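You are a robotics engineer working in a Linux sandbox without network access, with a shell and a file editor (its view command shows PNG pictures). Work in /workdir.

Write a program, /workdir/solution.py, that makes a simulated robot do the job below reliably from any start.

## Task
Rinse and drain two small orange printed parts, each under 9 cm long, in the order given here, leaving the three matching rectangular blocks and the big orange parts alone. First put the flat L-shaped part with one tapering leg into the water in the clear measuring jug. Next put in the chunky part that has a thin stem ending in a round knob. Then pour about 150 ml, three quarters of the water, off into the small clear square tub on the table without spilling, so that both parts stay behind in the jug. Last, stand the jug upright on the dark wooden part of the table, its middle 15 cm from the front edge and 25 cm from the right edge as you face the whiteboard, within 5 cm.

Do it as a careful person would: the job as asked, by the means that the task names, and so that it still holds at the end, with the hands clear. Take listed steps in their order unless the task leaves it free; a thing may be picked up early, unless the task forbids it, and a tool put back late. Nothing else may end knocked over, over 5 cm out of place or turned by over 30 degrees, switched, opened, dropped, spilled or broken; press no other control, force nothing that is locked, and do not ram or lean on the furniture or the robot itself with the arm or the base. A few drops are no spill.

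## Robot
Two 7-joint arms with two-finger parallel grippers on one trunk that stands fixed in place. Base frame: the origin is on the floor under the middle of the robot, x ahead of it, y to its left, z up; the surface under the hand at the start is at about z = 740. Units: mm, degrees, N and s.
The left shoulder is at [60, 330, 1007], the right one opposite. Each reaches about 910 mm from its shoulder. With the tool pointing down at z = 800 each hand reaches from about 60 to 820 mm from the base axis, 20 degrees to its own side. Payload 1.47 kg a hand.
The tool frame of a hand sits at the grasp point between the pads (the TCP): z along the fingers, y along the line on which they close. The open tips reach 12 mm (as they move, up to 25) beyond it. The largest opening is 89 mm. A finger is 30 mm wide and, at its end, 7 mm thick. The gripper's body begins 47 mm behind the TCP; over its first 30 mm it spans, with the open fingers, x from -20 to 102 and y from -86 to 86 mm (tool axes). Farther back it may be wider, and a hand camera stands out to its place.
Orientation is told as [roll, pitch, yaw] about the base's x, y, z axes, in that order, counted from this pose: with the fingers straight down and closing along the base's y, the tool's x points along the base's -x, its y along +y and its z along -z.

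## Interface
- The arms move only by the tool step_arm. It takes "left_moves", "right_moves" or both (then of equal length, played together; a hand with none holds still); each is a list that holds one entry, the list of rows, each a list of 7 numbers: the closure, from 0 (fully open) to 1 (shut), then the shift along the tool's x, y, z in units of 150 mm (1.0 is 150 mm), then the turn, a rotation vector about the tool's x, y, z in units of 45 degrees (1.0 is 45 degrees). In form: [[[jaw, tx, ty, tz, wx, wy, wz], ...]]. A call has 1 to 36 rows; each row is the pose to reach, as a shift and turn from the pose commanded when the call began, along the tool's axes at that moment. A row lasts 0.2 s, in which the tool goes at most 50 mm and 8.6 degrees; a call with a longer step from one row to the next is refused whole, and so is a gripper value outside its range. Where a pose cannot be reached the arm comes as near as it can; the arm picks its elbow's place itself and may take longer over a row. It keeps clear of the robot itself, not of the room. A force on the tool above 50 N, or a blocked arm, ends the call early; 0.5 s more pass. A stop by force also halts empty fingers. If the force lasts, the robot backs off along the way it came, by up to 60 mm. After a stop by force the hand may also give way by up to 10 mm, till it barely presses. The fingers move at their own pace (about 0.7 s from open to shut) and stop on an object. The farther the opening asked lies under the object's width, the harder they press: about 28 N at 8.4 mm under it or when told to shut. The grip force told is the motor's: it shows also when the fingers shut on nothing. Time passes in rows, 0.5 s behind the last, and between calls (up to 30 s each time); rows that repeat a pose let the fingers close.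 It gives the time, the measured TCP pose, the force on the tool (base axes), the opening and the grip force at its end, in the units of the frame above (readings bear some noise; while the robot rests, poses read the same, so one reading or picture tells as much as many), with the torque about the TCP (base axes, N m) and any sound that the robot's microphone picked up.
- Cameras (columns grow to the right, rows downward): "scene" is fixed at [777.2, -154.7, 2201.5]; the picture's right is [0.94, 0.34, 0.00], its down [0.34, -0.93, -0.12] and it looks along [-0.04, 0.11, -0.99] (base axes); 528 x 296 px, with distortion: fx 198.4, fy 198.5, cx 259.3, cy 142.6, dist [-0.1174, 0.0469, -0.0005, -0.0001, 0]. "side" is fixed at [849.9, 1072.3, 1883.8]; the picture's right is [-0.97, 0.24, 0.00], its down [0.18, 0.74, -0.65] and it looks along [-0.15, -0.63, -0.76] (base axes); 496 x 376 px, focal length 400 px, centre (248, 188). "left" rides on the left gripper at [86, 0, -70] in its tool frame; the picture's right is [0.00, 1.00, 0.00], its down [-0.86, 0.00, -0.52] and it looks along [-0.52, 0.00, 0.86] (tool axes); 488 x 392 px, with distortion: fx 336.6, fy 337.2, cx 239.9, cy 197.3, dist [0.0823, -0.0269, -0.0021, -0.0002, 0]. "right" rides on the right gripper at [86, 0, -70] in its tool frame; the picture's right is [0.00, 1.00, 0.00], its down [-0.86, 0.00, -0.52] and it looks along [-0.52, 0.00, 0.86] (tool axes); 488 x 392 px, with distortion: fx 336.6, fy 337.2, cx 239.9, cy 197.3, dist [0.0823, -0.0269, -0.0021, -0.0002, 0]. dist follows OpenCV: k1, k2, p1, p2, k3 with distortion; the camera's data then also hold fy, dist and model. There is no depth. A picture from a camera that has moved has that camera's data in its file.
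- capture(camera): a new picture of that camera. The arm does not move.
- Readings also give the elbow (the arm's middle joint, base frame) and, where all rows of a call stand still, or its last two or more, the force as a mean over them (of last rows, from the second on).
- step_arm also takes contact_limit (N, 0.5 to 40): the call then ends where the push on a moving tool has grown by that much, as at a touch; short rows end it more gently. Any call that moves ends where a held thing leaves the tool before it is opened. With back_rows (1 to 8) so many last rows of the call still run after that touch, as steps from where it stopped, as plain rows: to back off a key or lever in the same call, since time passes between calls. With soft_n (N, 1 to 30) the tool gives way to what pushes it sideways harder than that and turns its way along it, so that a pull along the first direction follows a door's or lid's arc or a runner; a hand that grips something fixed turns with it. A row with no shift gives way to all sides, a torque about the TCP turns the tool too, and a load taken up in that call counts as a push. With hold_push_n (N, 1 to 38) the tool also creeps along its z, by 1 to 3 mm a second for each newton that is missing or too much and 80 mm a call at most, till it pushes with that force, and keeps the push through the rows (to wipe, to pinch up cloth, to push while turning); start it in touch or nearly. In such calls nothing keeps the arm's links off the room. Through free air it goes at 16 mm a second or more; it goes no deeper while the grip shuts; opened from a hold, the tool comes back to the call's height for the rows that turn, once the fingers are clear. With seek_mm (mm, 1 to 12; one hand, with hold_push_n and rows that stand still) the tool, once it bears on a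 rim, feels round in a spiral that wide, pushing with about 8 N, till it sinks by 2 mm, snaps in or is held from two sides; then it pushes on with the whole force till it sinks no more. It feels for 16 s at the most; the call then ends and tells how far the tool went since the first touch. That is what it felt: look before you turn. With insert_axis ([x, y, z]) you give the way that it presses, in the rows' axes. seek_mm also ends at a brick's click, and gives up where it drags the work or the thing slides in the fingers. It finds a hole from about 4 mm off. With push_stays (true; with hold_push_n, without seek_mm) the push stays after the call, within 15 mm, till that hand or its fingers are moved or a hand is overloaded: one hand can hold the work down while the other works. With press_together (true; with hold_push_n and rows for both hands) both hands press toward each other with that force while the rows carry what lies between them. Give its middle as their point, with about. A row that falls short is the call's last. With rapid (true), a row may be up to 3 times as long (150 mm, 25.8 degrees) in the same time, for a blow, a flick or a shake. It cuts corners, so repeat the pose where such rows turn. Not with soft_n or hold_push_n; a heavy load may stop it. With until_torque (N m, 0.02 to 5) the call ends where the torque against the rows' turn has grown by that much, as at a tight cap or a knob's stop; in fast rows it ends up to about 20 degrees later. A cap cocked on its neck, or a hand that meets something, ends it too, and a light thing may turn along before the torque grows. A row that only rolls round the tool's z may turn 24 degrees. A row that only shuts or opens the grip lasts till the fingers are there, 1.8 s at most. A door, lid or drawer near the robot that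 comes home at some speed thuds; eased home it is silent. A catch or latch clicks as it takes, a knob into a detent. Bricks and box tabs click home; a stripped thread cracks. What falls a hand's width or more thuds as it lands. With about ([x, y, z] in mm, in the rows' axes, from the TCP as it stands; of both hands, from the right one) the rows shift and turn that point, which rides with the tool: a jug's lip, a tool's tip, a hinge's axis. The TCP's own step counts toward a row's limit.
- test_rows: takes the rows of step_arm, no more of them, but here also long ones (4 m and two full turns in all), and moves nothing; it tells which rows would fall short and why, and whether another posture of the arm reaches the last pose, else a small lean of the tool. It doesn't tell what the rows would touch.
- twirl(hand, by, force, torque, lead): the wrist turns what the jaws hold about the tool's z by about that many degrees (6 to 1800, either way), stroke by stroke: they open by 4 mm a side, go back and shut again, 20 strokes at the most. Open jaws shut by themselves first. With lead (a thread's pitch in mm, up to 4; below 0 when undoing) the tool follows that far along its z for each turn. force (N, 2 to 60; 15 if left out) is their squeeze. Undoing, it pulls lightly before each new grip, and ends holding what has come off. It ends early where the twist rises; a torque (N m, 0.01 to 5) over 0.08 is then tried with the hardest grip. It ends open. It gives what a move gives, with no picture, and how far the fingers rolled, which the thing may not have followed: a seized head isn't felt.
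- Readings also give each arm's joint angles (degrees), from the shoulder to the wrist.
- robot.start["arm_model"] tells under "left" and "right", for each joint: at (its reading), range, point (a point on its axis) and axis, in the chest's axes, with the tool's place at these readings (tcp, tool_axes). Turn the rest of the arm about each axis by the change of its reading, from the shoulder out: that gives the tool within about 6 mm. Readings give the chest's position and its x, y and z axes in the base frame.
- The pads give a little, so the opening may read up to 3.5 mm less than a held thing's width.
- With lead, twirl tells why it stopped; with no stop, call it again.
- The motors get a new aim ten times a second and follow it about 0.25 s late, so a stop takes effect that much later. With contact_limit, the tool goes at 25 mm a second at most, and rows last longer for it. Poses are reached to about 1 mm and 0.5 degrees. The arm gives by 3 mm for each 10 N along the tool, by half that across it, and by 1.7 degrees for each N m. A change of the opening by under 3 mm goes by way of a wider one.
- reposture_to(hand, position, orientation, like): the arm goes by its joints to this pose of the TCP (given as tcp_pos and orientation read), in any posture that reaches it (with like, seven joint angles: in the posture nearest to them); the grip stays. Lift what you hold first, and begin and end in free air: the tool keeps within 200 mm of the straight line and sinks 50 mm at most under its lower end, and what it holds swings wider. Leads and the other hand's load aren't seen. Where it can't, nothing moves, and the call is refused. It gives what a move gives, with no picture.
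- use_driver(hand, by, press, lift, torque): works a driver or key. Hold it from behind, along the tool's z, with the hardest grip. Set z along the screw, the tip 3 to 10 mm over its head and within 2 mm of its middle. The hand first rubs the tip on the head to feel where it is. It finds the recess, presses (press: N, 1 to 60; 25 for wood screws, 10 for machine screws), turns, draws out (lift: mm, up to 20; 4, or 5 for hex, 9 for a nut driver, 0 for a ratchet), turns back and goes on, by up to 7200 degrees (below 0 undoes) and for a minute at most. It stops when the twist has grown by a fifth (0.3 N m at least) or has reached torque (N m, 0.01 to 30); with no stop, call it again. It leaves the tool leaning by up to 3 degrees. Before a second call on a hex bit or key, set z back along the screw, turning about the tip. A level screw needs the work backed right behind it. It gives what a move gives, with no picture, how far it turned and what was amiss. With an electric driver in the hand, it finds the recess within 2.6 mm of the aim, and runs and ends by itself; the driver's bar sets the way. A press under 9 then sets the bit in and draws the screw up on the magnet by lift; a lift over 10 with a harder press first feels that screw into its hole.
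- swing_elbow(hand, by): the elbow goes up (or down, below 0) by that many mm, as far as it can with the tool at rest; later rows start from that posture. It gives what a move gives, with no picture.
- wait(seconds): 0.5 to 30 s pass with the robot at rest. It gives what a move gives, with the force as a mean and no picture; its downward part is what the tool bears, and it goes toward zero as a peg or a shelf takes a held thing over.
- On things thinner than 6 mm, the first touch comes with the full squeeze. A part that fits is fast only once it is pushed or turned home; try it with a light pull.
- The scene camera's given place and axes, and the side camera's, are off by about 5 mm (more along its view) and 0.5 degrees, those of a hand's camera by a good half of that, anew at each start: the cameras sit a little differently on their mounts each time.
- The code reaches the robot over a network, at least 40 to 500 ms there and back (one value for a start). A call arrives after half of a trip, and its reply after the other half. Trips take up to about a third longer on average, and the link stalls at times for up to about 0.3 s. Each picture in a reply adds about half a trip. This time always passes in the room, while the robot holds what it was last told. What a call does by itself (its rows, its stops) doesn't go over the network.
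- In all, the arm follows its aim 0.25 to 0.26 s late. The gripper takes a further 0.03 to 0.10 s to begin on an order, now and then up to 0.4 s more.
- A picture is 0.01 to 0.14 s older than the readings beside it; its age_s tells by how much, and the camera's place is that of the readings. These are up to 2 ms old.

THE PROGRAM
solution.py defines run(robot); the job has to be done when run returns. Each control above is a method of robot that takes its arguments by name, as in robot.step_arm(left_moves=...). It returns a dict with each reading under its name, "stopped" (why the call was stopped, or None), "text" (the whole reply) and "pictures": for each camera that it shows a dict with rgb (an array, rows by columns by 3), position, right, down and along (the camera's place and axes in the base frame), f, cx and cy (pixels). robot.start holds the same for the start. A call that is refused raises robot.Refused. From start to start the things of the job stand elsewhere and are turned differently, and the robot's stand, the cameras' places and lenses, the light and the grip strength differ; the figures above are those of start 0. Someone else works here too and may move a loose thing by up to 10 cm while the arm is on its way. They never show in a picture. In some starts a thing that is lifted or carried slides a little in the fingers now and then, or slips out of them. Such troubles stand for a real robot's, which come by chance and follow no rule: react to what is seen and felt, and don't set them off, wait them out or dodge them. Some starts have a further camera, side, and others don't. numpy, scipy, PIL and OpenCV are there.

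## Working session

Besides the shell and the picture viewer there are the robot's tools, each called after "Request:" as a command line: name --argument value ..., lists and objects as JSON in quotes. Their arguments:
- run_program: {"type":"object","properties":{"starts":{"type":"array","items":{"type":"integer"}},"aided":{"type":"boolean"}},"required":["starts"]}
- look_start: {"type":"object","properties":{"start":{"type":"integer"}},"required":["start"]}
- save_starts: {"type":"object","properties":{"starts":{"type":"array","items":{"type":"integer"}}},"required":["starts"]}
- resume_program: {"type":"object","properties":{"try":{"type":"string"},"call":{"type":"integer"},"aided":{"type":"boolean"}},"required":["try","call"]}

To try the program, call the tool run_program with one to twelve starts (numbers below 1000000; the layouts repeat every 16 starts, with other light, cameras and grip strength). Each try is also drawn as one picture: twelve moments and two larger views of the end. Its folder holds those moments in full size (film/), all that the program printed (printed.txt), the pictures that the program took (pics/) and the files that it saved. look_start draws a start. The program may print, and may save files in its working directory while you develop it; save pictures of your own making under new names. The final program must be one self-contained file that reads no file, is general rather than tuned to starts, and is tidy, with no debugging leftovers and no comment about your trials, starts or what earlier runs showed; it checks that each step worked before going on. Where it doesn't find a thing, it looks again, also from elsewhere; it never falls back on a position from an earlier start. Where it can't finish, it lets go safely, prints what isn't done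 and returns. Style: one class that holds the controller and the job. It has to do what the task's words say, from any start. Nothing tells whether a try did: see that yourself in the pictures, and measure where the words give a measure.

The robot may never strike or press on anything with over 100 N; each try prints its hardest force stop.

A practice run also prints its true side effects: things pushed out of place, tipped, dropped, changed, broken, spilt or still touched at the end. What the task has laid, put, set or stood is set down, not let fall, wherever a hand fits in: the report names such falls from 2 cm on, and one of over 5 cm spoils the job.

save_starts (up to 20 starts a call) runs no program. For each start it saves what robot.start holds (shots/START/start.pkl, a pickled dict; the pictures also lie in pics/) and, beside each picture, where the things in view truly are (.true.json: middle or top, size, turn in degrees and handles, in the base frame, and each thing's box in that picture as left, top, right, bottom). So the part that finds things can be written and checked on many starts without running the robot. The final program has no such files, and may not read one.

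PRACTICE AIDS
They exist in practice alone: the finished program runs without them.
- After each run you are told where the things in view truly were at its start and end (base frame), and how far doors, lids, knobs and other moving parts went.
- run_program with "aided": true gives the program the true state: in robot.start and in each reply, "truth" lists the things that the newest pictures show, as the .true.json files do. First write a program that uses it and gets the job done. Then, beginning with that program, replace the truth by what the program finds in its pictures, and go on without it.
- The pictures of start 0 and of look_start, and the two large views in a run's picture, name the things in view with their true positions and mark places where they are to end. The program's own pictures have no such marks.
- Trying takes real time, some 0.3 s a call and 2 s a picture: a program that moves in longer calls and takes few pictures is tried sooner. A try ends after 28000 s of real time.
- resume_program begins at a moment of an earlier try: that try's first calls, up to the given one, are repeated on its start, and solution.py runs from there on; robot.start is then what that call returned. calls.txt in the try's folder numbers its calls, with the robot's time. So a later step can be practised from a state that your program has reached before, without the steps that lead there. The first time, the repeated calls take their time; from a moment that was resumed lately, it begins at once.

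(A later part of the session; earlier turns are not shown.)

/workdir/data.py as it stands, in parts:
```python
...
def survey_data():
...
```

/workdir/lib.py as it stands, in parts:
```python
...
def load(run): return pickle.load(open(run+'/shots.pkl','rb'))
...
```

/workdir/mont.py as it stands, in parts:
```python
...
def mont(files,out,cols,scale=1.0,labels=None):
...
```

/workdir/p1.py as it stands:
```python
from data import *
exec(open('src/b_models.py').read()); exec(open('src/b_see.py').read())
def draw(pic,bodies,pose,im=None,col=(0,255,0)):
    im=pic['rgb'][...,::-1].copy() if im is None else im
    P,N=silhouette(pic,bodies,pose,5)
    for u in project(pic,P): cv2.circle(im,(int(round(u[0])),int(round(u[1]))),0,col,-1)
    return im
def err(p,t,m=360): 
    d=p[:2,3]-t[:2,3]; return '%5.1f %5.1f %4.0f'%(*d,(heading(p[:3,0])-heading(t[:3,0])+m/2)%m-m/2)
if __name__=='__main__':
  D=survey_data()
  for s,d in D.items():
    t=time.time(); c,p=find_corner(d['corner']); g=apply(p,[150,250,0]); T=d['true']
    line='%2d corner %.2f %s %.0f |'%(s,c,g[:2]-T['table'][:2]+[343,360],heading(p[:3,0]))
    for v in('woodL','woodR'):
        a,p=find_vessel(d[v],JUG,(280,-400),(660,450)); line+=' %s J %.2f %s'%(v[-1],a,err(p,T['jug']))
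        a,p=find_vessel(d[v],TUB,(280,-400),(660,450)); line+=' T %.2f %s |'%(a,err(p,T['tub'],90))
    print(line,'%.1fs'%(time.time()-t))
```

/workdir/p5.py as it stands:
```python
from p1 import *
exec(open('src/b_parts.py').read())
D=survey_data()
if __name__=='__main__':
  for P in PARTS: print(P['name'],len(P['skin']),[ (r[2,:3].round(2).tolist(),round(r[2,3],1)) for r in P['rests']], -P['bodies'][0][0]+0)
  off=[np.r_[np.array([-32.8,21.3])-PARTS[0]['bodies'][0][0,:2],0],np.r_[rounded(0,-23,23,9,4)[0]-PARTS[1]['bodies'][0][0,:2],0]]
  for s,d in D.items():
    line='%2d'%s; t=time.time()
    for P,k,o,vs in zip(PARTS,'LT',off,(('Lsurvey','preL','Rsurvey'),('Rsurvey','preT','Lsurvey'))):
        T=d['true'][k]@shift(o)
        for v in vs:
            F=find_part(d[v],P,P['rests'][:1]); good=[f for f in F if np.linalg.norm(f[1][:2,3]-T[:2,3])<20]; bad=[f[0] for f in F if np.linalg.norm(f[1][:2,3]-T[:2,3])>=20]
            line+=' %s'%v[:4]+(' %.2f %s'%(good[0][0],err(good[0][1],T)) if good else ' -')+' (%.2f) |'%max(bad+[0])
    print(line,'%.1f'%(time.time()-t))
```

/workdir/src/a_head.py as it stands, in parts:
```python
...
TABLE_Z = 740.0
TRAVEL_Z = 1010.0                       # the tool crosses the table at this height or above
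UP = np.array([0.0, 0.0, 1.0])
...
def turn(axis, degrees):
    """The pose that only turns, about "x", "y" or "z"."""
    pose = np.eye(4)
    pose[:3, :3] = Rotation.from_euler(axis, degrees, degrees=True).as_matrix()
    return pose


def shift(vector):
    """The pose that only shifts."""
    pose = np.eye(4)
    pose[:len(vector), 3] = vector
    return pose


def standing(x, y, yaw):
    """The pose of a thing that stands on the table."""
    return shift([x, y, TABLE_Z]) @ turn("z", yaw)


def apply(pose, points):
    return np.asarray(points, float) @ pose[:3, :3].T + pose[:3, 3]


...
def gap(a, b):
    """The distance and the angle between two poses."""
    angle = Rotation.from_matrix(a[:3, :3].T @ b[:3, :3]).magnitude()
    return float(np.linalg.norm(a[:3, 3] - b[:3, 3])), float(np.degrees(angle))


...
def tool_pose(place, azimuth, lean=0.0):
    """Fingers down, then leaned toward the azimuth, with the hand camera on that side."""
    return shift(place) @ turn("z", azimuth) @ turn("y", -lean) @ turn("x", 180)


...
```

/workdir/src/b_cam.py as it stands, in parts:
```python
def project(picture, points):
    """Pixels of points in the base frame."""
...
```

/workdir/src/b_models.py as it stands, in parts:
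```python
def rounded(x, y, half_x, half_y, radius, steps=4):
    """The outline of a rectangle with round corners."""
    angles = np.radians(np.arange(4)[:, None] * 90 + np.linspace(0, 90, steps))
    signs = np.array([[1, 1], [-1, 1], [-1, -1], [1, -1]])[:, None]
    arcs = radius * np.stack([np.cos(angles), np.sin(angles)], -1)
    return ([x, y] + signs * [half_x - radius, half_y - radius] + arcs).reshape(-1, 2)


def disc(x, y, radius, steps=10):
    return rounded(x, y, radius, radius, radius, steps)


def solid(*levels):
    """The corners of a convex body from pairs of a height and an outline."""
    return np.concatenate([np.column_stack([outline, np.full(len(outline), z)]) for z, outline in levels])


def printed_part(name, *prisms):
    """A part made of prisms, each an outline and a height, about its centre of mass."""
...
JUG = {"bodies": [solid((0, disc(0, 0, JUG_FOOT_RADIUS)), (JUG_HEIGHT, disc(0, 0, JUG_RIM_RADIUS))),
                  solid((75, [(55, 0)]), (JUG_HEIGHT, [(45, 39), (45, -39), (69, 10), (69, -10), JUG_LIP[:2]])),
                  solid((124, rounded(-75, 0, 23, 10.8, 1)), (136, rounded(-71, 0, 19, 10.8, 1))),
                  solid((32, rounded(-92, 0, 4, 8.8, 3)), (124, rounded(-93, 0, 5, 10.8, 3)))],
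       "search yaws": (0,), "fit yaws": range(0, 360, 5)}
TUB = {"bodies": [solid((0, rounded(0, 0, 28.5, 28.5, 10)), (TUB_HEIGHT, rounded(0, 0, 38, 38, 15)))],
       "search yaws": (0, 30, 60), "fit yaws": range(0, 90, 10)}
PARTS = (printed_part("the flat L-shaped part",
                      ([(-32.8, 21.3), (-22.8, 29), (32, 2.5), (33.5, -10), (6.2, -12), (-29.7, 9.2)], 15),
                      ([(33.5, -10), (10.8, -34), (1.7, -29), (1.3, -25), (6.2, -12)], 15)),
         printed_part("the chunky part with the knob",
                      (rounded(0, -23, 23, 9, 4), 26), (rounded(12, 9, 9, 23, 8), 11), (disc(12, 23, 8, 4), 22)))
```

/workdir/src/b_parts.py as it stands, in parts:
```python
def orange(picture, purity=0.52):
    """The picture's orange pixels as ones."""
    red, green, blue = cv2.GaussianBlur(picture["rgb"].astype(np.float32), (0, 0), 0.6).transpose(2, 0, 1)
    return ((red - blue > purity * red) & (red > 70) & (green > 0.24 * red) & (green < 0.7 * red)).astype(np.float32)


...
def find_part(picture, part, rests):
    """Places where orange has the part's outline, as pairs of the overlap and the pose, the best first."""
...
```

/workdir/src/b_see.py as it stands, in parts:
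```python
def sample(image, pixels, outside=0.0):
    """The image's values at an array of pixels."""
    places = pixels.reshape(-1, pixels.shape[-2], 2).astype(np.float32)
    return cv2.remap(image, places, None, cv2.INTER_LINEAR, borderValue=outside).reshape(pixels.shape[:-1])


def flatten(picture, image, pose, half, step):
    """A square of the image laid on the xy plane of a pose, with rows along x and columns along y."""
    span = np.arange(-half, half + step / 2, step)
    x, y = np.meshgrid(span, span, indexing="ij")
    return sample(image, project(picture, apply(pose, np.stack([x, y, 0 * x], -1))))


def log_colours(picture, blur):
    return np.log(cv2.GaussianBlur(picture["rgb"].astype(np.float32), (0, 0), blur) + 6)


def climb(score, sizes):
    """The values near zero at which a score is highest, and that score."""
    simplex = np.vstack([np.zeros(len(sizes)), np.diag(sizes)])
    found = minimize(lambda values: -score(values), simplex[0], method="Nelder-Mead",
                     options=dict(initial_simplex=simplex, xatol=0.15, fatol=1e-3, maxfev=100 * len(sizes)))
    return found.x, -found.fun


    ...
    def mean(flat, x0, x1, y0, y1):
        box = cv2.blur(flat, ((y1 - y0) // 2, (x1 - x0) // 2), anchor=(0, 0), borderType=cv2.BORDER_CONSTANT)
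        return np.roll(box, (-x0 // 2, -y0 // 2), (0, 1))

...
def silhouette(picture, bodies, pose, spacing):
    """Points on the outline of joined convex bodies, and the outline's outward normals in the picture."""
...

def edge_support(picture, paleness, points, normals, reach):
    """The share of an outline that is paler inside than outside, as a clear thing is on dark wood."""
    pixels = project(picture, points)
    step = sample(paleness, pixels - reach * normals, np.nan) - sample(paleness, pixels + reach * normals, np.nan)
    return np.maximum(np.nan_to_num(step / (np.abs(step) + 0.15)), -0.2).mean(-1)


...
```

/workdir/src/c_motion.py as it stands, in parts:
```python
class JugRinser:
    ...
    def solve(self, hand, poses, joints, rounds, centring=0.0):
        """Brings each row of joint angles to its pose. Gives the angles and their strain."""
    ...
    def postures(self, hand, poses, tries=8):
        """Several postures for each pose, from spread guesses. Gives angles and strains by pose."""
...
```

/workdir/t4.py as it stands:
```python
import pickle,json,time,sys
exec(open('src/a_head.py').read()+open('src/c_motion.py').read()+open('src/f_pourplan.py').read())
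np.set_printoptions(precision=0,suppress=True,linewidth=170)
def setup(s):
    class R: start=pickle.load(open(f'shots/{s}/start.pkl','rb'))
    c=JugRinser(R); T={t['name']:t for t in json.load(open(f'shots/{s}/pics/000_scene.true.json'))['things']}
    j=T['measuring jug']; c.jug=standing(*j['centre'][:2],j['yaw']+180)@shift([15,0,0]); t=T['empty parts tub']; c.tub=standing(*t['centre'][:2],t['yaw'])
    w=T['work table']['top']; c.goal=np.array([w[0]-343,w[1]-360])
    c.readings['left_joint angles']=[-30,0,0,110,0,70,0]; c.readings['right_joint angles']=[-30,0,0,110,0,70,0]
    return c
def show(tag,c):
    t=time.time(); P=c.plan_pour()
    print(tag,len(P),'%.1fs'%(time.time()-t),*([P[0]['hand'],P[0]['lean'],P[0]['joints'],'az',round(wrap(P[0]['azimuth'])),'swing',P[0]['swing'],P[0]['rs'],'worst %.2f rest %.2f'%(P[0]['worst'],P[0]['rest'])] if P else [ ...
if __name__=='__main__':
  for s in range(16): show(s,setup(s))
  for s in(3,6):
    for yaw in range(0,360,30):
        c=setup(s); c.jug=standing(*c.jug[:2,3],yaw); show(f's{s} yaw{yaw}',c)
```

```bash
cd /workdir; cat > p6.py <<'E'
from p5 import *
def drawp(pic,P,pose,k=4,r=60):
    im=cv2.resize(pic['rgb'][...,::-1],None,fx=k,fy=k,interpolation=cv2.INTER_CUBIC)
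    m=cv2.resize(orange(pic),None,fx=k,fy=k,interpolation=cv2.INTER_LINEAR)>0.5
    cv2.drawContours(im,cv2.findContours(m.astype(np.uint8),cv2.RETR_LIST,cv2.CHAIN_APPROX_NONE)[0],-1,(255,0,0),1)
    U=project(pic,silhouette(pic,P['bodies'],pose,2)[0])
    for u in U: cv2.circle(im,(int((u[0]+.5)*k),int((u[1]+.5)*k)),1,(0,255,0),-1)
    c=(U.min(0)+U.max(0))/2; r=int((U.max(0)-U.min(0)).max()*0.8)
    return cv2.resize(cv2.getRectSubPix(im,(2*r*k,2*r*k),tuple((c*k).tolist())),(380,380),interpolation=cv2.INTER_AREA)
if __name__=='__main__':
  ims=[];lab=[]
  for s,v,n,i in((0,'preL',0,0),(2,'preL',0,0),(2,'preL',0,1),(11,'Lsurvey',0,0),(15,'Rsurvey',0,0),(13,'Lsurvey',0,1),(1,'Lsurvey',0,1),(12,'preL',0,1),(2,'preT',1,0),(8,'preT',1,0),(8,'Rsurvey',1,0),(4,'Lsurvey',1,0),(5,'Rsurvey',1,1),(13,'Rsurvey',1,0),(7,'preT',1,0)):
    P=PARTS[n]; F=find_part(D[s][v],P,P['rests'][:1])
    if len(F)>i: ims.append(drawp(D[s][v],P,F[i][1])); lab.append('%d %s %d %.2f'%(s,v,n,F[i][0]))
  mont(ims,'v/a.png',5,1,lab)
E
python3 p6.py
```

```text
(no output)
```

View /workdir/v/a.png

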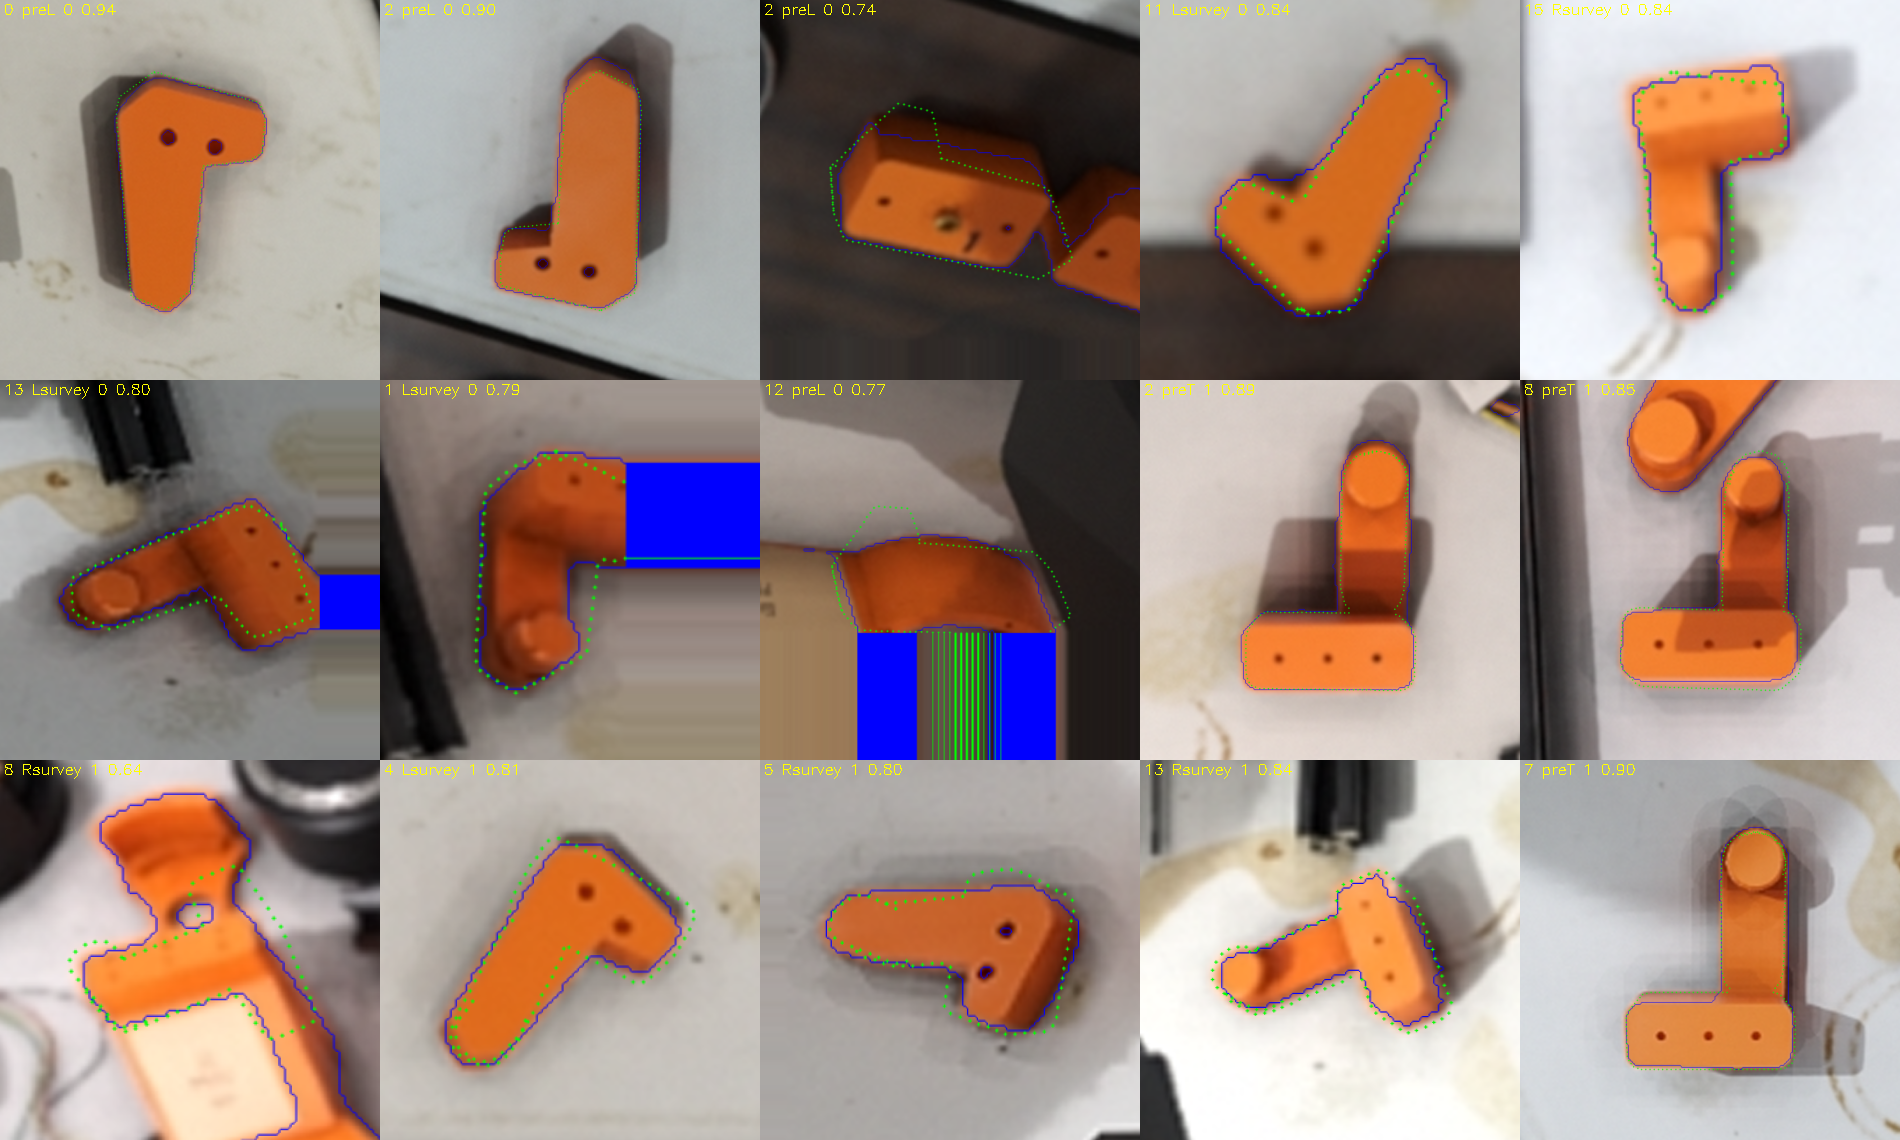

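```bash
cd /workdir; python3 - <<'E'
s=open('src/b_see.py').read()
a=s.index('def edge_support')
s=s[:a]+'''def softened(picture, figure, place, blur):
    """The figure blurred by about so many mm at a place, and that blur in pixels."""
    pixels = float(np.clip(blur * picture["f"] / np.linalg.norm(place - picture["position"]), 0.8, 6))
    return cv2.GaussianBlur(figure, (0, 0), pixels), pixels


def edge_support(picture, figure, blur, points, normals):
    """The share of an outline at which the figure is brighter inside than outside."""
    pixels = project(picture, points)
    step = sample(figure, pixels - 1.4 * blur * normals, np.nan) - sample(figure, pixels + 1.4 * blur * normals, np.nan)
    return np.maximum(np.nan_to_num(step / (np.abs(step) + 0.15)), -0.2).mean(-1)


def fit_outline(picture, figure, bodies, pose, blurs=(3.0, 1.2), moved=nudge, sizes=(1.3, 1.3, 2)):
    """Fits the outline of bodies to the figure. Gives the support and the pose."""
    for blur in blurs:
        soft, pixels = softened(picture, figure, apply(pose, bodies[0].mean(0)), blur)
        values, support = climb(lambda values: edge_support(
            picture, soft, pixels, *silhouette(picture, bodies, moved(pose, values), 2.5 * pixels)), blur * np.array(sizes))
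        pose = moved(pose, values)
    return support, pose


def search_outline(picture, figure, bodies, poses, places):
    """Tries each pose round each place of the table. Gives pairs of support and pose, the best first."""
    offsets = np.array([(x, y, 0) for x in range(-22, 23, 4) for y in range(-22, 23, 4)], float)
    found = []
    for place in places:
        soft, pixels = softened(picture, figure, apply(standing(*place, 0), bodies[0].mean(0)), 3.0)
        for pose in standing(*place, 0) @ np.array(poses):
            points, normals = silhouette(picture, bodies, pose, 3 * pixels)
            support = edge_support(picture, soft, pixels, points + offsets[:, None], normals)
            found.append((support.max(), shift(offsets[support.argmax()]) @ pose))
    return ranked(found)


def ranked(matches):
    return sorted(matches, key=lambda match: -match[0])


def places_in(picture, low, high):
    """A grid of table places between two corners, as far as the picture shows them."""
    places = np.array(list(itertools.product(*(np.arange(a + 24, b + 24, 48) for a, b in zip(low, high)))))
    pixels = project(picture, np.column_stack([places, np.full(len(places), TABLE_Z)]))
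    return places[np.all((pixels > -10) & (pixels < np.add(picture["rgb"].shape[1::-1], 10)), 1)]


def paleness(picture):
    """A figure in which clear things stand out from the dark wood."""
    return log_colours(picture, 0.5)[..., 2].copy()


def orange(picture, purity=0.5):
    """A figure that is one on orange plastic and zero elsewhere."""
    red, green, blue = cv2.GaussianBlur(picture["rgb"].astype(np.float32), (0, 0), 0.6).transpose(2, 0, 1)
    return ((red - blue > purity * red + 12) & (green > 0.24 * red) & (green < 0.7 * red)).astype(np.float32)


def find_vessel(picture, vessel, low, high):
    """The best match of an upright vessel between two corners of the table. Gives the support and the pose."""
    figure, bodies = paleness(picture), vessel["bodies"]
    poses = [turn("z", yaw) for yaw in vessel["search yaws"]]
    fits = [(0.0, None)]
    for _, pose in search_outline(picture, figure, bodies[:1], poses, places_in(picture, low, high))[:2]:
        pose = fit_outline(picture, figure, bodies[:1], pose, (2.5,))[1]
        soft, pixels = softened(picture, figure, pose[:3, 3], 2.5)
        turned = [pose @ turn("z", yaw) for yaw in vessel["fit yaws"]]
        supports = [edge_support(picture, soft, pixels, *silhouette(picture, bodies, p, 2 * pixels)) for p in turned]
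        fits.append(fit_outline(picture, figure, bodies, turned[np.argmax(supports)]))
    return ranked(fits)[0]


def find_part(picture, part, rests, low, high):
    """Matches of a part between two corners of the table, as pairs of support and pose, the best first."""
    mask = orange(picture)
    places = [place for place in places_in(picture, low, high)
              if flatten(picture, mask, standing(*place, 0) @ shift(10 * UP), 24, 4).mean() > 0.08]
    poses = [turn("z", yaw) @ rest for rest in rests for yaw in range(0, 360, 12)]
    fits, tried = [], []
    for _, pose in search_outline(picture, 0.3 * mask, part["bodies"], poses, places)[:60]:
        if len(tried) < 4 + len(rests) and all(d > 12 or angle > 30 for d, angle in (gap(pose, p) for p in tried)):
            tried.append(pose)
            fits.append(fit_outline(picture, 0.3 * mask, part["bodies"], pose, (2.0, 1.0), sizes=(1.3, 1.3, 3)))
    return ranked(fits)


'''
open('src/b_see.py','w').write(s)
E
rm src/b_parts.py
cat > p7.py <<'E'
from p1 import *
D=survey_data()
def Lm(p):
    v=p.reshape(-1,2); return [solid((0,v[[0,1,2,3,4,8,9]]),(15,v[[0,1,2,3,4,8,9]])),solid((0,v[[4,5,6,7,8]]),(15,v[[4,5,6,7,8]]))]
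def Tm(p):
    bh,sh,kh,sx,sw,sy,kr,ky,bt,bw=p; pr=lambda o,h: solid((0,o),(h,o))
    return [pr(rounded(0,-32.5+bt/2,bw,bt/2,4),bh),pr(rounded(sx,(sy-28)/2,sw,(sy+28)/2,sw-.5),sh),pr(disc(sx,ky,kr,4),kh)]
for name,f,p0,views,st in(('L',Lm,[-31.5,14,-32.8,24,-24,29,32,2.5,33.5,-10,10.8,-34,1.7,-29,1.3,-25,6.2,-12,-29.7,9.2],('preL','Lsurvey'),[1]*20),('T',Tm,[26,11,23,12,9,32,8,23,18,23],('preT','Rsurvey'),[1,2,2,.5,.5,.5,.5,.5,.5,.5])):
  p=np.array(p0,float); st=np.array(st,float)
  items=[[d[v],.3*orange(d[v]),d['true'][name]] for s,d in D.items() for v in views if s not in(3,7,13)]
  for x in items: x+=softened(x[0],x[1],x[2][:3,3],1.0)
  for it in range(4):
    B=f(p); sup=[]
    for x in items: a,x[2]=fit_outline(x[0],x[1],B,x[2],(3,1.0) if it==0 else (1.0,)); sup.append(a)
    print(name,p,np.mean(np.reshape(sup,(-1,len(views))),0)*100)
    def tot(p):
        B=f(p); return np.mean([edge_support(x[0],x[3],x[4],*silhouette(x[0],B,x[2],x[4])) for x in items])
    for k in range(len(p)):
        c=[p+np.eye(len(p))[k]*st[k]*m for m in(0,-2,-1,-.5,.5,1,2)]; p=c[np.argmax([tot(q) for q in c])]
  print(name,p)
E
time python3 p7.py
```

```text
L [-31.5  14.  -32.8  24.  -24.   29.   32.    2.5  33.5 -10.   10.8 -34.    1.7 -29.    1.3 -25.    6.2 -12.  -29.7   9.2] [57.4 56.8]
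L [-32.5  15.  -32.8  23.  -23.   29.   31.5   3.   33.5 -10.   11.8 -34.    2.2 -29.5   1.8 -25.    5.2 -12.  -28.7   9.7] [59.  57.8]
L [-33.   16.  -33.3  23.  -23.   29.   31.5   3.   33.5 -10.   11.8 -34.    2.2 -29.5   1.8 -26.    5.2 -12.  -28.2   9.7] [59.  57.9]
L [-33.   16.  -33.3  23.  -22.5  29.   31.5   3.   33.5 -10.   11.8 -34.    2.2 -29.5   1.8 -26.5   5.2 -12.5 -27.7   9.7] [59.1 57.9]
L [-33.   16.  -33.3  23.  -22.5  29.   31.5   3.   33.5 -10.   11.8 -34.    2.7 -30.    1.8 -27.    5.2 -12.5 -27.7   9.7]
T [26. 11. 23. 12.  9. 32.  8. 23. 18. 23.] [57. 53.]
T [24.  13.  19.  12.   9.2 32.   7.5 22.  17.  22.5] [58.5 56.5]
T [25.  11.  17.  12.   9.2 32.2  7.5 21.8 17.  22.5] [58.9 57.2]
T [25.  11.  17.  12.   9.2 32.2  7.5 21.8 17.  22.5] [58.9 57.2]
T [25.  11.  17.  12.   9.2 32.2  7.5 21.8 17.  22.5]
real	1m40.925s
user	1m27.067s
sys	0m0.592s
```

```bash
cd /workdir; python3 - <<'E'
s=open('src/b_models.py').read()
a=s.index('PARTS = (')
s=s[:a]+'''PARTS = (printed_part("the flat L-shaped part",
                      ([(-33, 16), (-33, 23), (-22.5, 29), (31.5, 3), (33.5, -10), (5.5, -12.5), (-27.7, 9.7)], 15),
                      ([(33.5, -10), (11.8, -34), (2.7, -30), (1.8, -27), (5.5, -11), (30, -8)], 15)),
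         printed_part("the chunky part with the knob",
                      (rounded(0, -24, 22.8, 8.7, 4), 25.5), (rounded(12, 2, 9.2, 30, 8.7), 11), (disc(12, 22, 7.5, 4), 18)))


'''
open('src/b_models.py','w').write(s)
E
cat > p5.py <<'E'
from p1 import *
D=survey_data()
off=[np.r_[np.array([-33,16])-PARTS[0]['bodies'][0][0,:2],0],np.r_[rounded(0,-24,22.8,8.7,4)[0]-PARTS[1]['bodies'][0][0,:2],0]]
if __name__=='__main__':
  for P in PARTS: print(P['name'],len(P['skin']),[ (r[2,:3].round(2).tolist(),round(r[2,3],1)) for r in P['rests']])
  for s,d in D.items():
    line='%2d'%s; t=time.time()
    for P,k,o,vs in zip(PARTS,'LT',off,(('Lsurvey','preL','Rsurvey'),('Rsurvey','preT','Lsurvey'))):
        T=d['true'][k]@shift(o)
        for v in vs:
            F=find_part(d[v],P,P['rests'][:1],(300,-650),(1000,750)); good=[f for f in F if np.linalg.norm(f[1][:2,3]-T[:2,3])<20]; bad=[f[0] for f in F if np.linalg.norm(f[1][:2,3]-T[:2,3])>=20]
            line+=' %s'%v[:4]+(' %.2f %s'%(good[0][0],err(good[0][1],T)) if good else ' -')+' (%.2f) |'%max(bad+[0])
    print(line,'%.1f'%(time.time()-t))
E
python3 p5.py
```

```text
the flat L-shaped part 685 [([0.0, 0.0, 1.0], np.float64(7.5)), ([0.79, 0.61, -0.0], np.float64(19.0)), ([-0.74, 0.67, -0.0], np.float64(29.2)), ([-0.43, -0.9, -0.0], np.float64(14.8)), ([-0.0, 0.0, -1.0], np.float64(7.5))]
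the chunky part with the knob 1072 [([0.0, 0.0, 1.0], np.float64(10.0)), ([-1.0, -0.04, 0.0], np.float64(17.4)), ([0.86, -0.5, -0.0], np.float64(20.6)), ([0.0, 1.0, 0.0], np.float64(21.4)), ([-0.0, -0.17, -0.99], np.float64(14.6))]
 0 Lsur 0.60   7.8   2.2    1 (0.43) | preL 0.60   3.1  -1.5   -0 (0.00) | Rsur - (0.39) | Rsur 0.55   6.9   2.0   -1 (0.32) | preT 0.59   1.5   2.7   -0 (0.31) | Lsur 0.48   4.7   4.4   -1 (0.36) | 22.8
 1 Lsur 0.57   2.4  -6.3   -1 (0.42) | preL 0.61   0.7  -0.4   -1 (0.18) | Rsur - (0.39) | Rsur 0.58   4.3   1.8   -0 (0.39) | preT 0.60   2.8  -0.1   -1 (0.28) | Lsur 0.44  -0.8  -0.5   -2 (0.37) | 26.3
 2 Lsur 0.59   0.4  -5.3   -0 (0.42) | preL 0.59  -0.5  -4.4   -1 (0.31) | Rsur - (0.35) | Rsur 0.57   3.2  -3.3   -2 (0.35) | preT 0.57   0.9  -1.9   -0 (0.26) | Lsur - (0.36) | 21.9
 3 Lsur 0.60   0.5  -5.6    0 (0.43) | preL 0.60   0.6  -5.5    0 (0.43) | Rsur 0.38  -5.1   1.0   -0 (0.37) | Rsur 0.52  -2.5   1.4   -1 (0.36) | preT 0.60  -1.0  -0.4   -1 (0.26) | Lsur 0.45   3.3  -7.1   -2 (0.35) | 24.2
 4 Lsur 0.60   4.4  -0.8    0 (0.43) | preL 0.61   1.1  -1.6   -0 (0.26) | Rsur 0.44   4.0   4.5    0 (0.36) | Rsur 0.56   4.6   0.9   -3 (0.34) | preT 0.60   2.6  -0.7   -1 (0.32) | Lsur - (0.42) | 21.8
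 5 Lsur 0.60   2.1  -3.6   -1 (0.42) | preL 0.59   0.3   0.9   -1 (0.15) | Rsur 0.59   2.2   4.2   -1 (0.40) | Rsur 0.58  -0.2   0.0   -0 (0.37) | preT 0.56  -0.3   0.1   -1 (0.27) | Lsur - (0.40) | 20.1
 6 Lsur 0.59   2.7  -0.2   -1 (0.43) | preL 0.61  -0.7   2.1   -1 (0.00) | Rsur - (0.37) | Rsur 0.57  -1.6  -5.7    0 (0.33) | preT 0.60  -0.6  -3.8   -1 (0.31) | Lsur - (0.40) | 22.1
 7 Lsur 0.57  -1.0  -5.3    0 (0.44) | preL 0.58  -0.8  -5.6    1 (0.43) | Rsur - (0.40) | Rsur 0.55   1.8   3.0    0 (0.31) | preT 0.56  -1.3  -0.3    0 (0.31) | Lsur 0.58   2.3  -5.2   -0 (0.37) | 29.4
 8 Lsur 0.59   4.9   4.5   -0 (0.42) | preL 0.56  -0.3   3.5   -0 (0.19) | Rsur - (0.36) | Rsur 0.55   0.9  -3.5   -1 (0.37) | preT 0.59   0.8  -2.5   -1 (0.23) | Lsur - (0.40) | 21.5
 9 Lsur 0.59   2.1  -4.9   -1 (0.44) | preL 0.58  -0.6  -3.8   -1 (0.27) | Rsur - (0.34) | Rsur 0.57   4.3  -1.7   -1 (0.33) | preT 0.58   0.9  -2.8   -0 (0.30) | Lsur - (0.39) | 14.8
10 Lsur 0.59   2.2   0.8   -0 (0.42) | preL 0.58   1.4   0.4   -1 (0.21) | Rsur - (0.38) | Rsur 0.57  -0.2  -1.8   -2 (0.34) | preT 0.60  -1.0  -0.7    0 (0.31) | Lsur - (0.34) | 17.4
11 Lsur 0.48  -0.6  -3.5    0 (0.43) | preL 0.60   0.8  -3.7   -1 (0.26) | Rsur - (0.35) | Rsur 0.54   0.3  -1.1   -1 (0.32) | preT 0.59   3.5   0.2   -1 (0.25) | Lsur - (0.37) | 25.1
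12 Lsur 0.59  -3.6  -5.5    0 (0.43) | preL 0.57   0.1  -2.0   -0 (0.22) | Rsur - (0.44) | Rsur 0.57  -1.6  -0.9   -1 (0.38) | preT 0.57  -1.3  -0.9   -1 (0.28) | Lsur - (0.33) | 22.4
13 Lsur 0.58   5.3   2.4   -0 (0.41) | preL 0.60   2.2   0.9   -0 (0.29) | Rsur - (0.39) | Rsur 0.47   4.0  -0.8   -0 (0.41) | preT 0.47   4.1  -0.6    0 (0.41) | Lsur 0.54   5.1  -1.7   -1 (0.41) | 28.8
14 Lsur 0.58   1.5  -4.6   -0 (0.43) | preL 0.61   1.7   0.0   -0 (0.28) | Rsur 0.44   1.3  -6.4   -1 (0.35) | Rsur 0.55   1.7  -3.4   -1 (0.39) | preT 0.61   3.0  -0.1   -1 (0.32) | Lsur - (0.35) | 18.4
15 Lsur 0.56  -5.7   3.0   -0 (0.42) | preL 0.59  -4.7   1.7   -0 (0.25) | Rsur - (0.46) | Rsur 0.55  -0.1  -1.9   -2 (0.32) | preT 0.59   1.3  -0.8   -1 (0.27) | Lsur - (0.39) | 20.5
```

```bash
cd /workdir; grep -n -i -B1 -A1 "refus" runs/010_start7/calls.txt runs/010_start3/calls.txt runs/010_start13/calls.txt | cut -c1-420; sed -n 1,12p runs/010_start7/calls.txt | cut -c1-300; python3 - <<'E'
import pickle; R=pickle.load(open('shots/0/start.pkl','rb')); print(R['arm_model']['left']['range'])
E
```

```text
1 3.3 s reposture_to
2 3.6 s capture
3 7.1 s reposture_to
4 7.4 s capture
5 8.0 s capture
6 10.5 s reposture_to
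7 10.9 s capture
8 14.0 s step_arm
9 14.3 s capture
10 16.1 s step_arm
11 18.3 s reposture_to
12 20.2 s step_arm
[[-175.0, 175.0], [-116.0, 118.0], [-175.0, 175.0], [-3.0, 181.0], [-175.0, 175.0], [-95.0, 178.0], [-175.0, 175.0]]
```

```bash
cd /workdir; cat > t7.py <<'E'
from t4 import *
S=lambda s:{p['tag']:p for p in pickle.load(open(f'runs/010_start{s}/shots.pkl','rb'))}
for s,prev,h,name in((7,'corner','left','printed gripper finger'),(3,'corner','left','printed gripper finger'),(13,'Rsurvey','right','printed pivot arm')):
    c=setup(s); c.jug=c.tub=None; d=S(s); c.readings=d[prev]['readings']; t=[t for t in d['scene']['truth'] if t['name']==name][0]; P=standing(*t['centre'][:2],t['yaw'])
    poses=[P@tool_pose([-6.6,8.8,28],-28+f,l) for l in (0,20,40) for f in (0,180)] if h=='left' else [P@tool_pose([0,-10,28],f,l) for l in (0,20,40) for f in (90,270,0,180)]
    j,st=c.postures(h,poses); st=st+np.arange(len(poses))[:,None]*0.02; i,k=np.unravel_index(np.argmin(st),st.shape)
    pose=poses[i]@shift([0,0,-100]); high=shift(UP*max(0,TRAVEL_Z-pose[2,3]))@pose
    print(s,i,j[i,k],st[i,k],pose[:3,3],c.solve(h,high,j[i,k][None],8),c.solve(h,high,j[i,k][None],20),c.solve(h,pose,j[i,k][None],20))
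E
python3 t7.py
```

```text
7 0 [  6.  58. -18.  64.  17.  61.  92.] 0.0 [742. 378. 868.] (array([[ -2.,  61., -16.,  16.,  14., 102.,  98.]]), array([12.])) (array([[ -2.,  61., -12.,  16.,  11., 102.,  98.]]), array([12.])) (array([[  6.,  52., -19.,  59.,  16.,  72.,  93.]]), array([0.]))
3 3 [ -9.  64.  22.  57.  -0.  61. -89.] 0.24425945785889286 [756. 266. 862.] (array([[-10.,  53.,  25.,  37.,   0.,  90., -85.]]), array([11.])) (array([[-11.,  53.,  25.,  37.,  -1.,  90., -85.]]), array([11.])) (array([[-12.,  57.,  23.,  53.,   1.,  72., -89.]]), array([0.]))
13 0 [ 29.  59.   1.  60.  -1.  61. -83.] 0.0632863693615967 [662.   9. 868.] (array([[ 29.,  49.,   1.,  38.,  -1.,  91., -83.]]), array([11.])) (array([[ 29.,  49.,   0.,  38.,  -0.,  91., -84.]]), array([11.])) (array([[ 29.,  53.,   1.,  55.,  -1.,  73., -83.]]), array([0.]))
```

```bash
cd /workdir; cat > p8.py <<'E'
from p1 import *
D=survey_data()
for s,d in D.items():
    R=pickle.load(open(f'shots/{s}/start.pkl','rb')); T=d['true']; line='%2d'%s
    for cam in('scene','side'):
        x=T['tub'][:2,3]; a,p=find_vessel(R['pictures'][cam],TUB,x-130,x+130); line+=' %s %.2f %s'%(cam,a,err(p,T['tub'],90))
        x=x+[-20,190]; a,p=find_vessel(R['pictures'][cam],TUB,x-110,x+110); line+=' (%.2f) |'%a
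    for v in('overjug','prehandle'):
        pic=d[v]; f=paleness(pic); a,p=fit_outline(pic,f,JUG['bodies'],T['jug']); line+=' %s %.2f %s'%(v[:4],a,err(p,T['jug']))
        line+=' (%.2f)|'%max([b for b,q in(fit_outline(pic,f,JUG['bodies'],shift(o)@T['jug']) for o in([30,0],[0,30],[-30,0],[0,-30],[60,0],[0,60],[-60,0],[0,-60])) if gap(q,T['jug'])[0]>12]+[0])
    print(line)
E
python3 p8.py
```

```text
 0 scene 0.85  -2.3  12.2    6 (0.44) | side 0.80  -3.3  -4.5   -4 (0.29) | over 0.61   2.6  -0.2    1 (0.31)| preh 0.56  -0.5  -3.5    1 (0.34)|
 1 scene 0.78  -3.5  -7.0    2 (0.26) | side 0.85   4.6   1.2   -1 (0.29) | over 0.59  -2.2  -1.2    1 (0.22)| preh 0.58   1.6  -5.1   -0 (0.25)|
 2 scene 0.78  -2.7  -8.3    3 (0.28) | side 0.78  -5.3  16.4    2 (0.24) | over 0.37  -0.8   5.0   -1 (0.23)| preh 0.42   0.4  -4.2   -0 (0.24)|
 3 scene 0.82  -1.7  -9.5   -3 (0.25) | side 0.85   8.5   2.5   -1 (0.27) | over 0.54  -0.2  -2.9   -1 (0.22)| preh 0.53   3.0   1.0    2 (0.37)|
 4 scene 0.84  17.3  -2.5    0 (0.44) | side 0.74  -2.7   2.0   -0 (0.25) | over 0.64  -1.4  -3.2    0 (0.27)| preh 0.65  -1.7   4.5    2 (0.36)|
 5 scene 0.79   0.1  -8.2   -2 (0.33) | side 0.81  -3.1   1.5   -1 (0.43) | over 0.48  -1.6   0.5   -1 (0.24)| preh 0.45   0.2  -0.4    2 (0.30)|
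 6 scene 0.85  -2.1  -0.1    3 (0.39) | side 0.87   4.0  -6.5    1 (0.34) | over 0.63  -0.8  -1.0    0 (0.18)| preh 0.42  -1.9   0.2    7 (0.26)|
 7 scene 0.83 -18.8   4.8    1 (0.44) | side 0.82   0.9 -12.0    6 (0.35) | over 0.62  -2.3  -2.5    0 (0.28)| preh 0.58   0.5  -1.8    0 (0.22)|
 8 scene 0.84 -10.0  -9.8   -1 (0.49) | side 0.83  -0.2 -22.0    1 (0.40) | over 0.60  -0.6   1.9    1 (0.24)| preh 0.59   0.2   1.7   -0 (0.38)|
 9 scene 0.84  19.5  -3.3    2 (0.32) | side 0.88  -3.1 -14.3   -1 (0.31) | over 0.66  -1.3  -0.7    0 (0.23)| preh 0.52  -0.8  -5.1    0 (0.15)|
10 scene 0.80  -9.7  -6.2   -2 (0.20) | side 0.86   1.4  -5.9   -2 (0.30) | over 0.63   0.4  -0.7   -0 (0.22)| preh 0.57   0.8   0.6    2 (0.33)|
11 scene 0.85  -9.0   5.0    2 (0.29) | side 0.86  -3.0  -6.5   -4 (0.38) | over 0.55  -0.8  -3.5    0 (0.25)| preh 0.57  -1.5  -0.6   -0 (0.21)|
12 scene 0.83 -12.9  13.1    1 (0.39) | side 0.82   4.0 -13.1    1 (0.30) | over 0.49  -3.2   0.8   -1 (0.30)| preh 0.47   2.3  -1.3   -1 (0.25)|
13 scene 0.81  -6.3   0.7   -2 (0.42) | side 0.84  -2.7  -4.7    2 (0.35) | over 0.65   2.2  -1.8   -1 (0.29)| preh 0.68   1.6   2.2    0 (0.21)|
14 scene 0.78  -4.1  -7.9    3 (0.29) | side 0.79   0.1  -3.4    1 (0.40) | over 0.66  -1.4  -1.5   -1 (0.21)| preh 0.66   2.9   0.9   -0 (0.25)|
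15 scene 0.82   9.8   3.0   -2 (0.30) | side 0.84   5.3   1.9    1 (0.29) | over 0.61  -2.4  -0.5   -1 (0.21)| preh 0.46  -0.5  -2.1    2 (0.28)|
```

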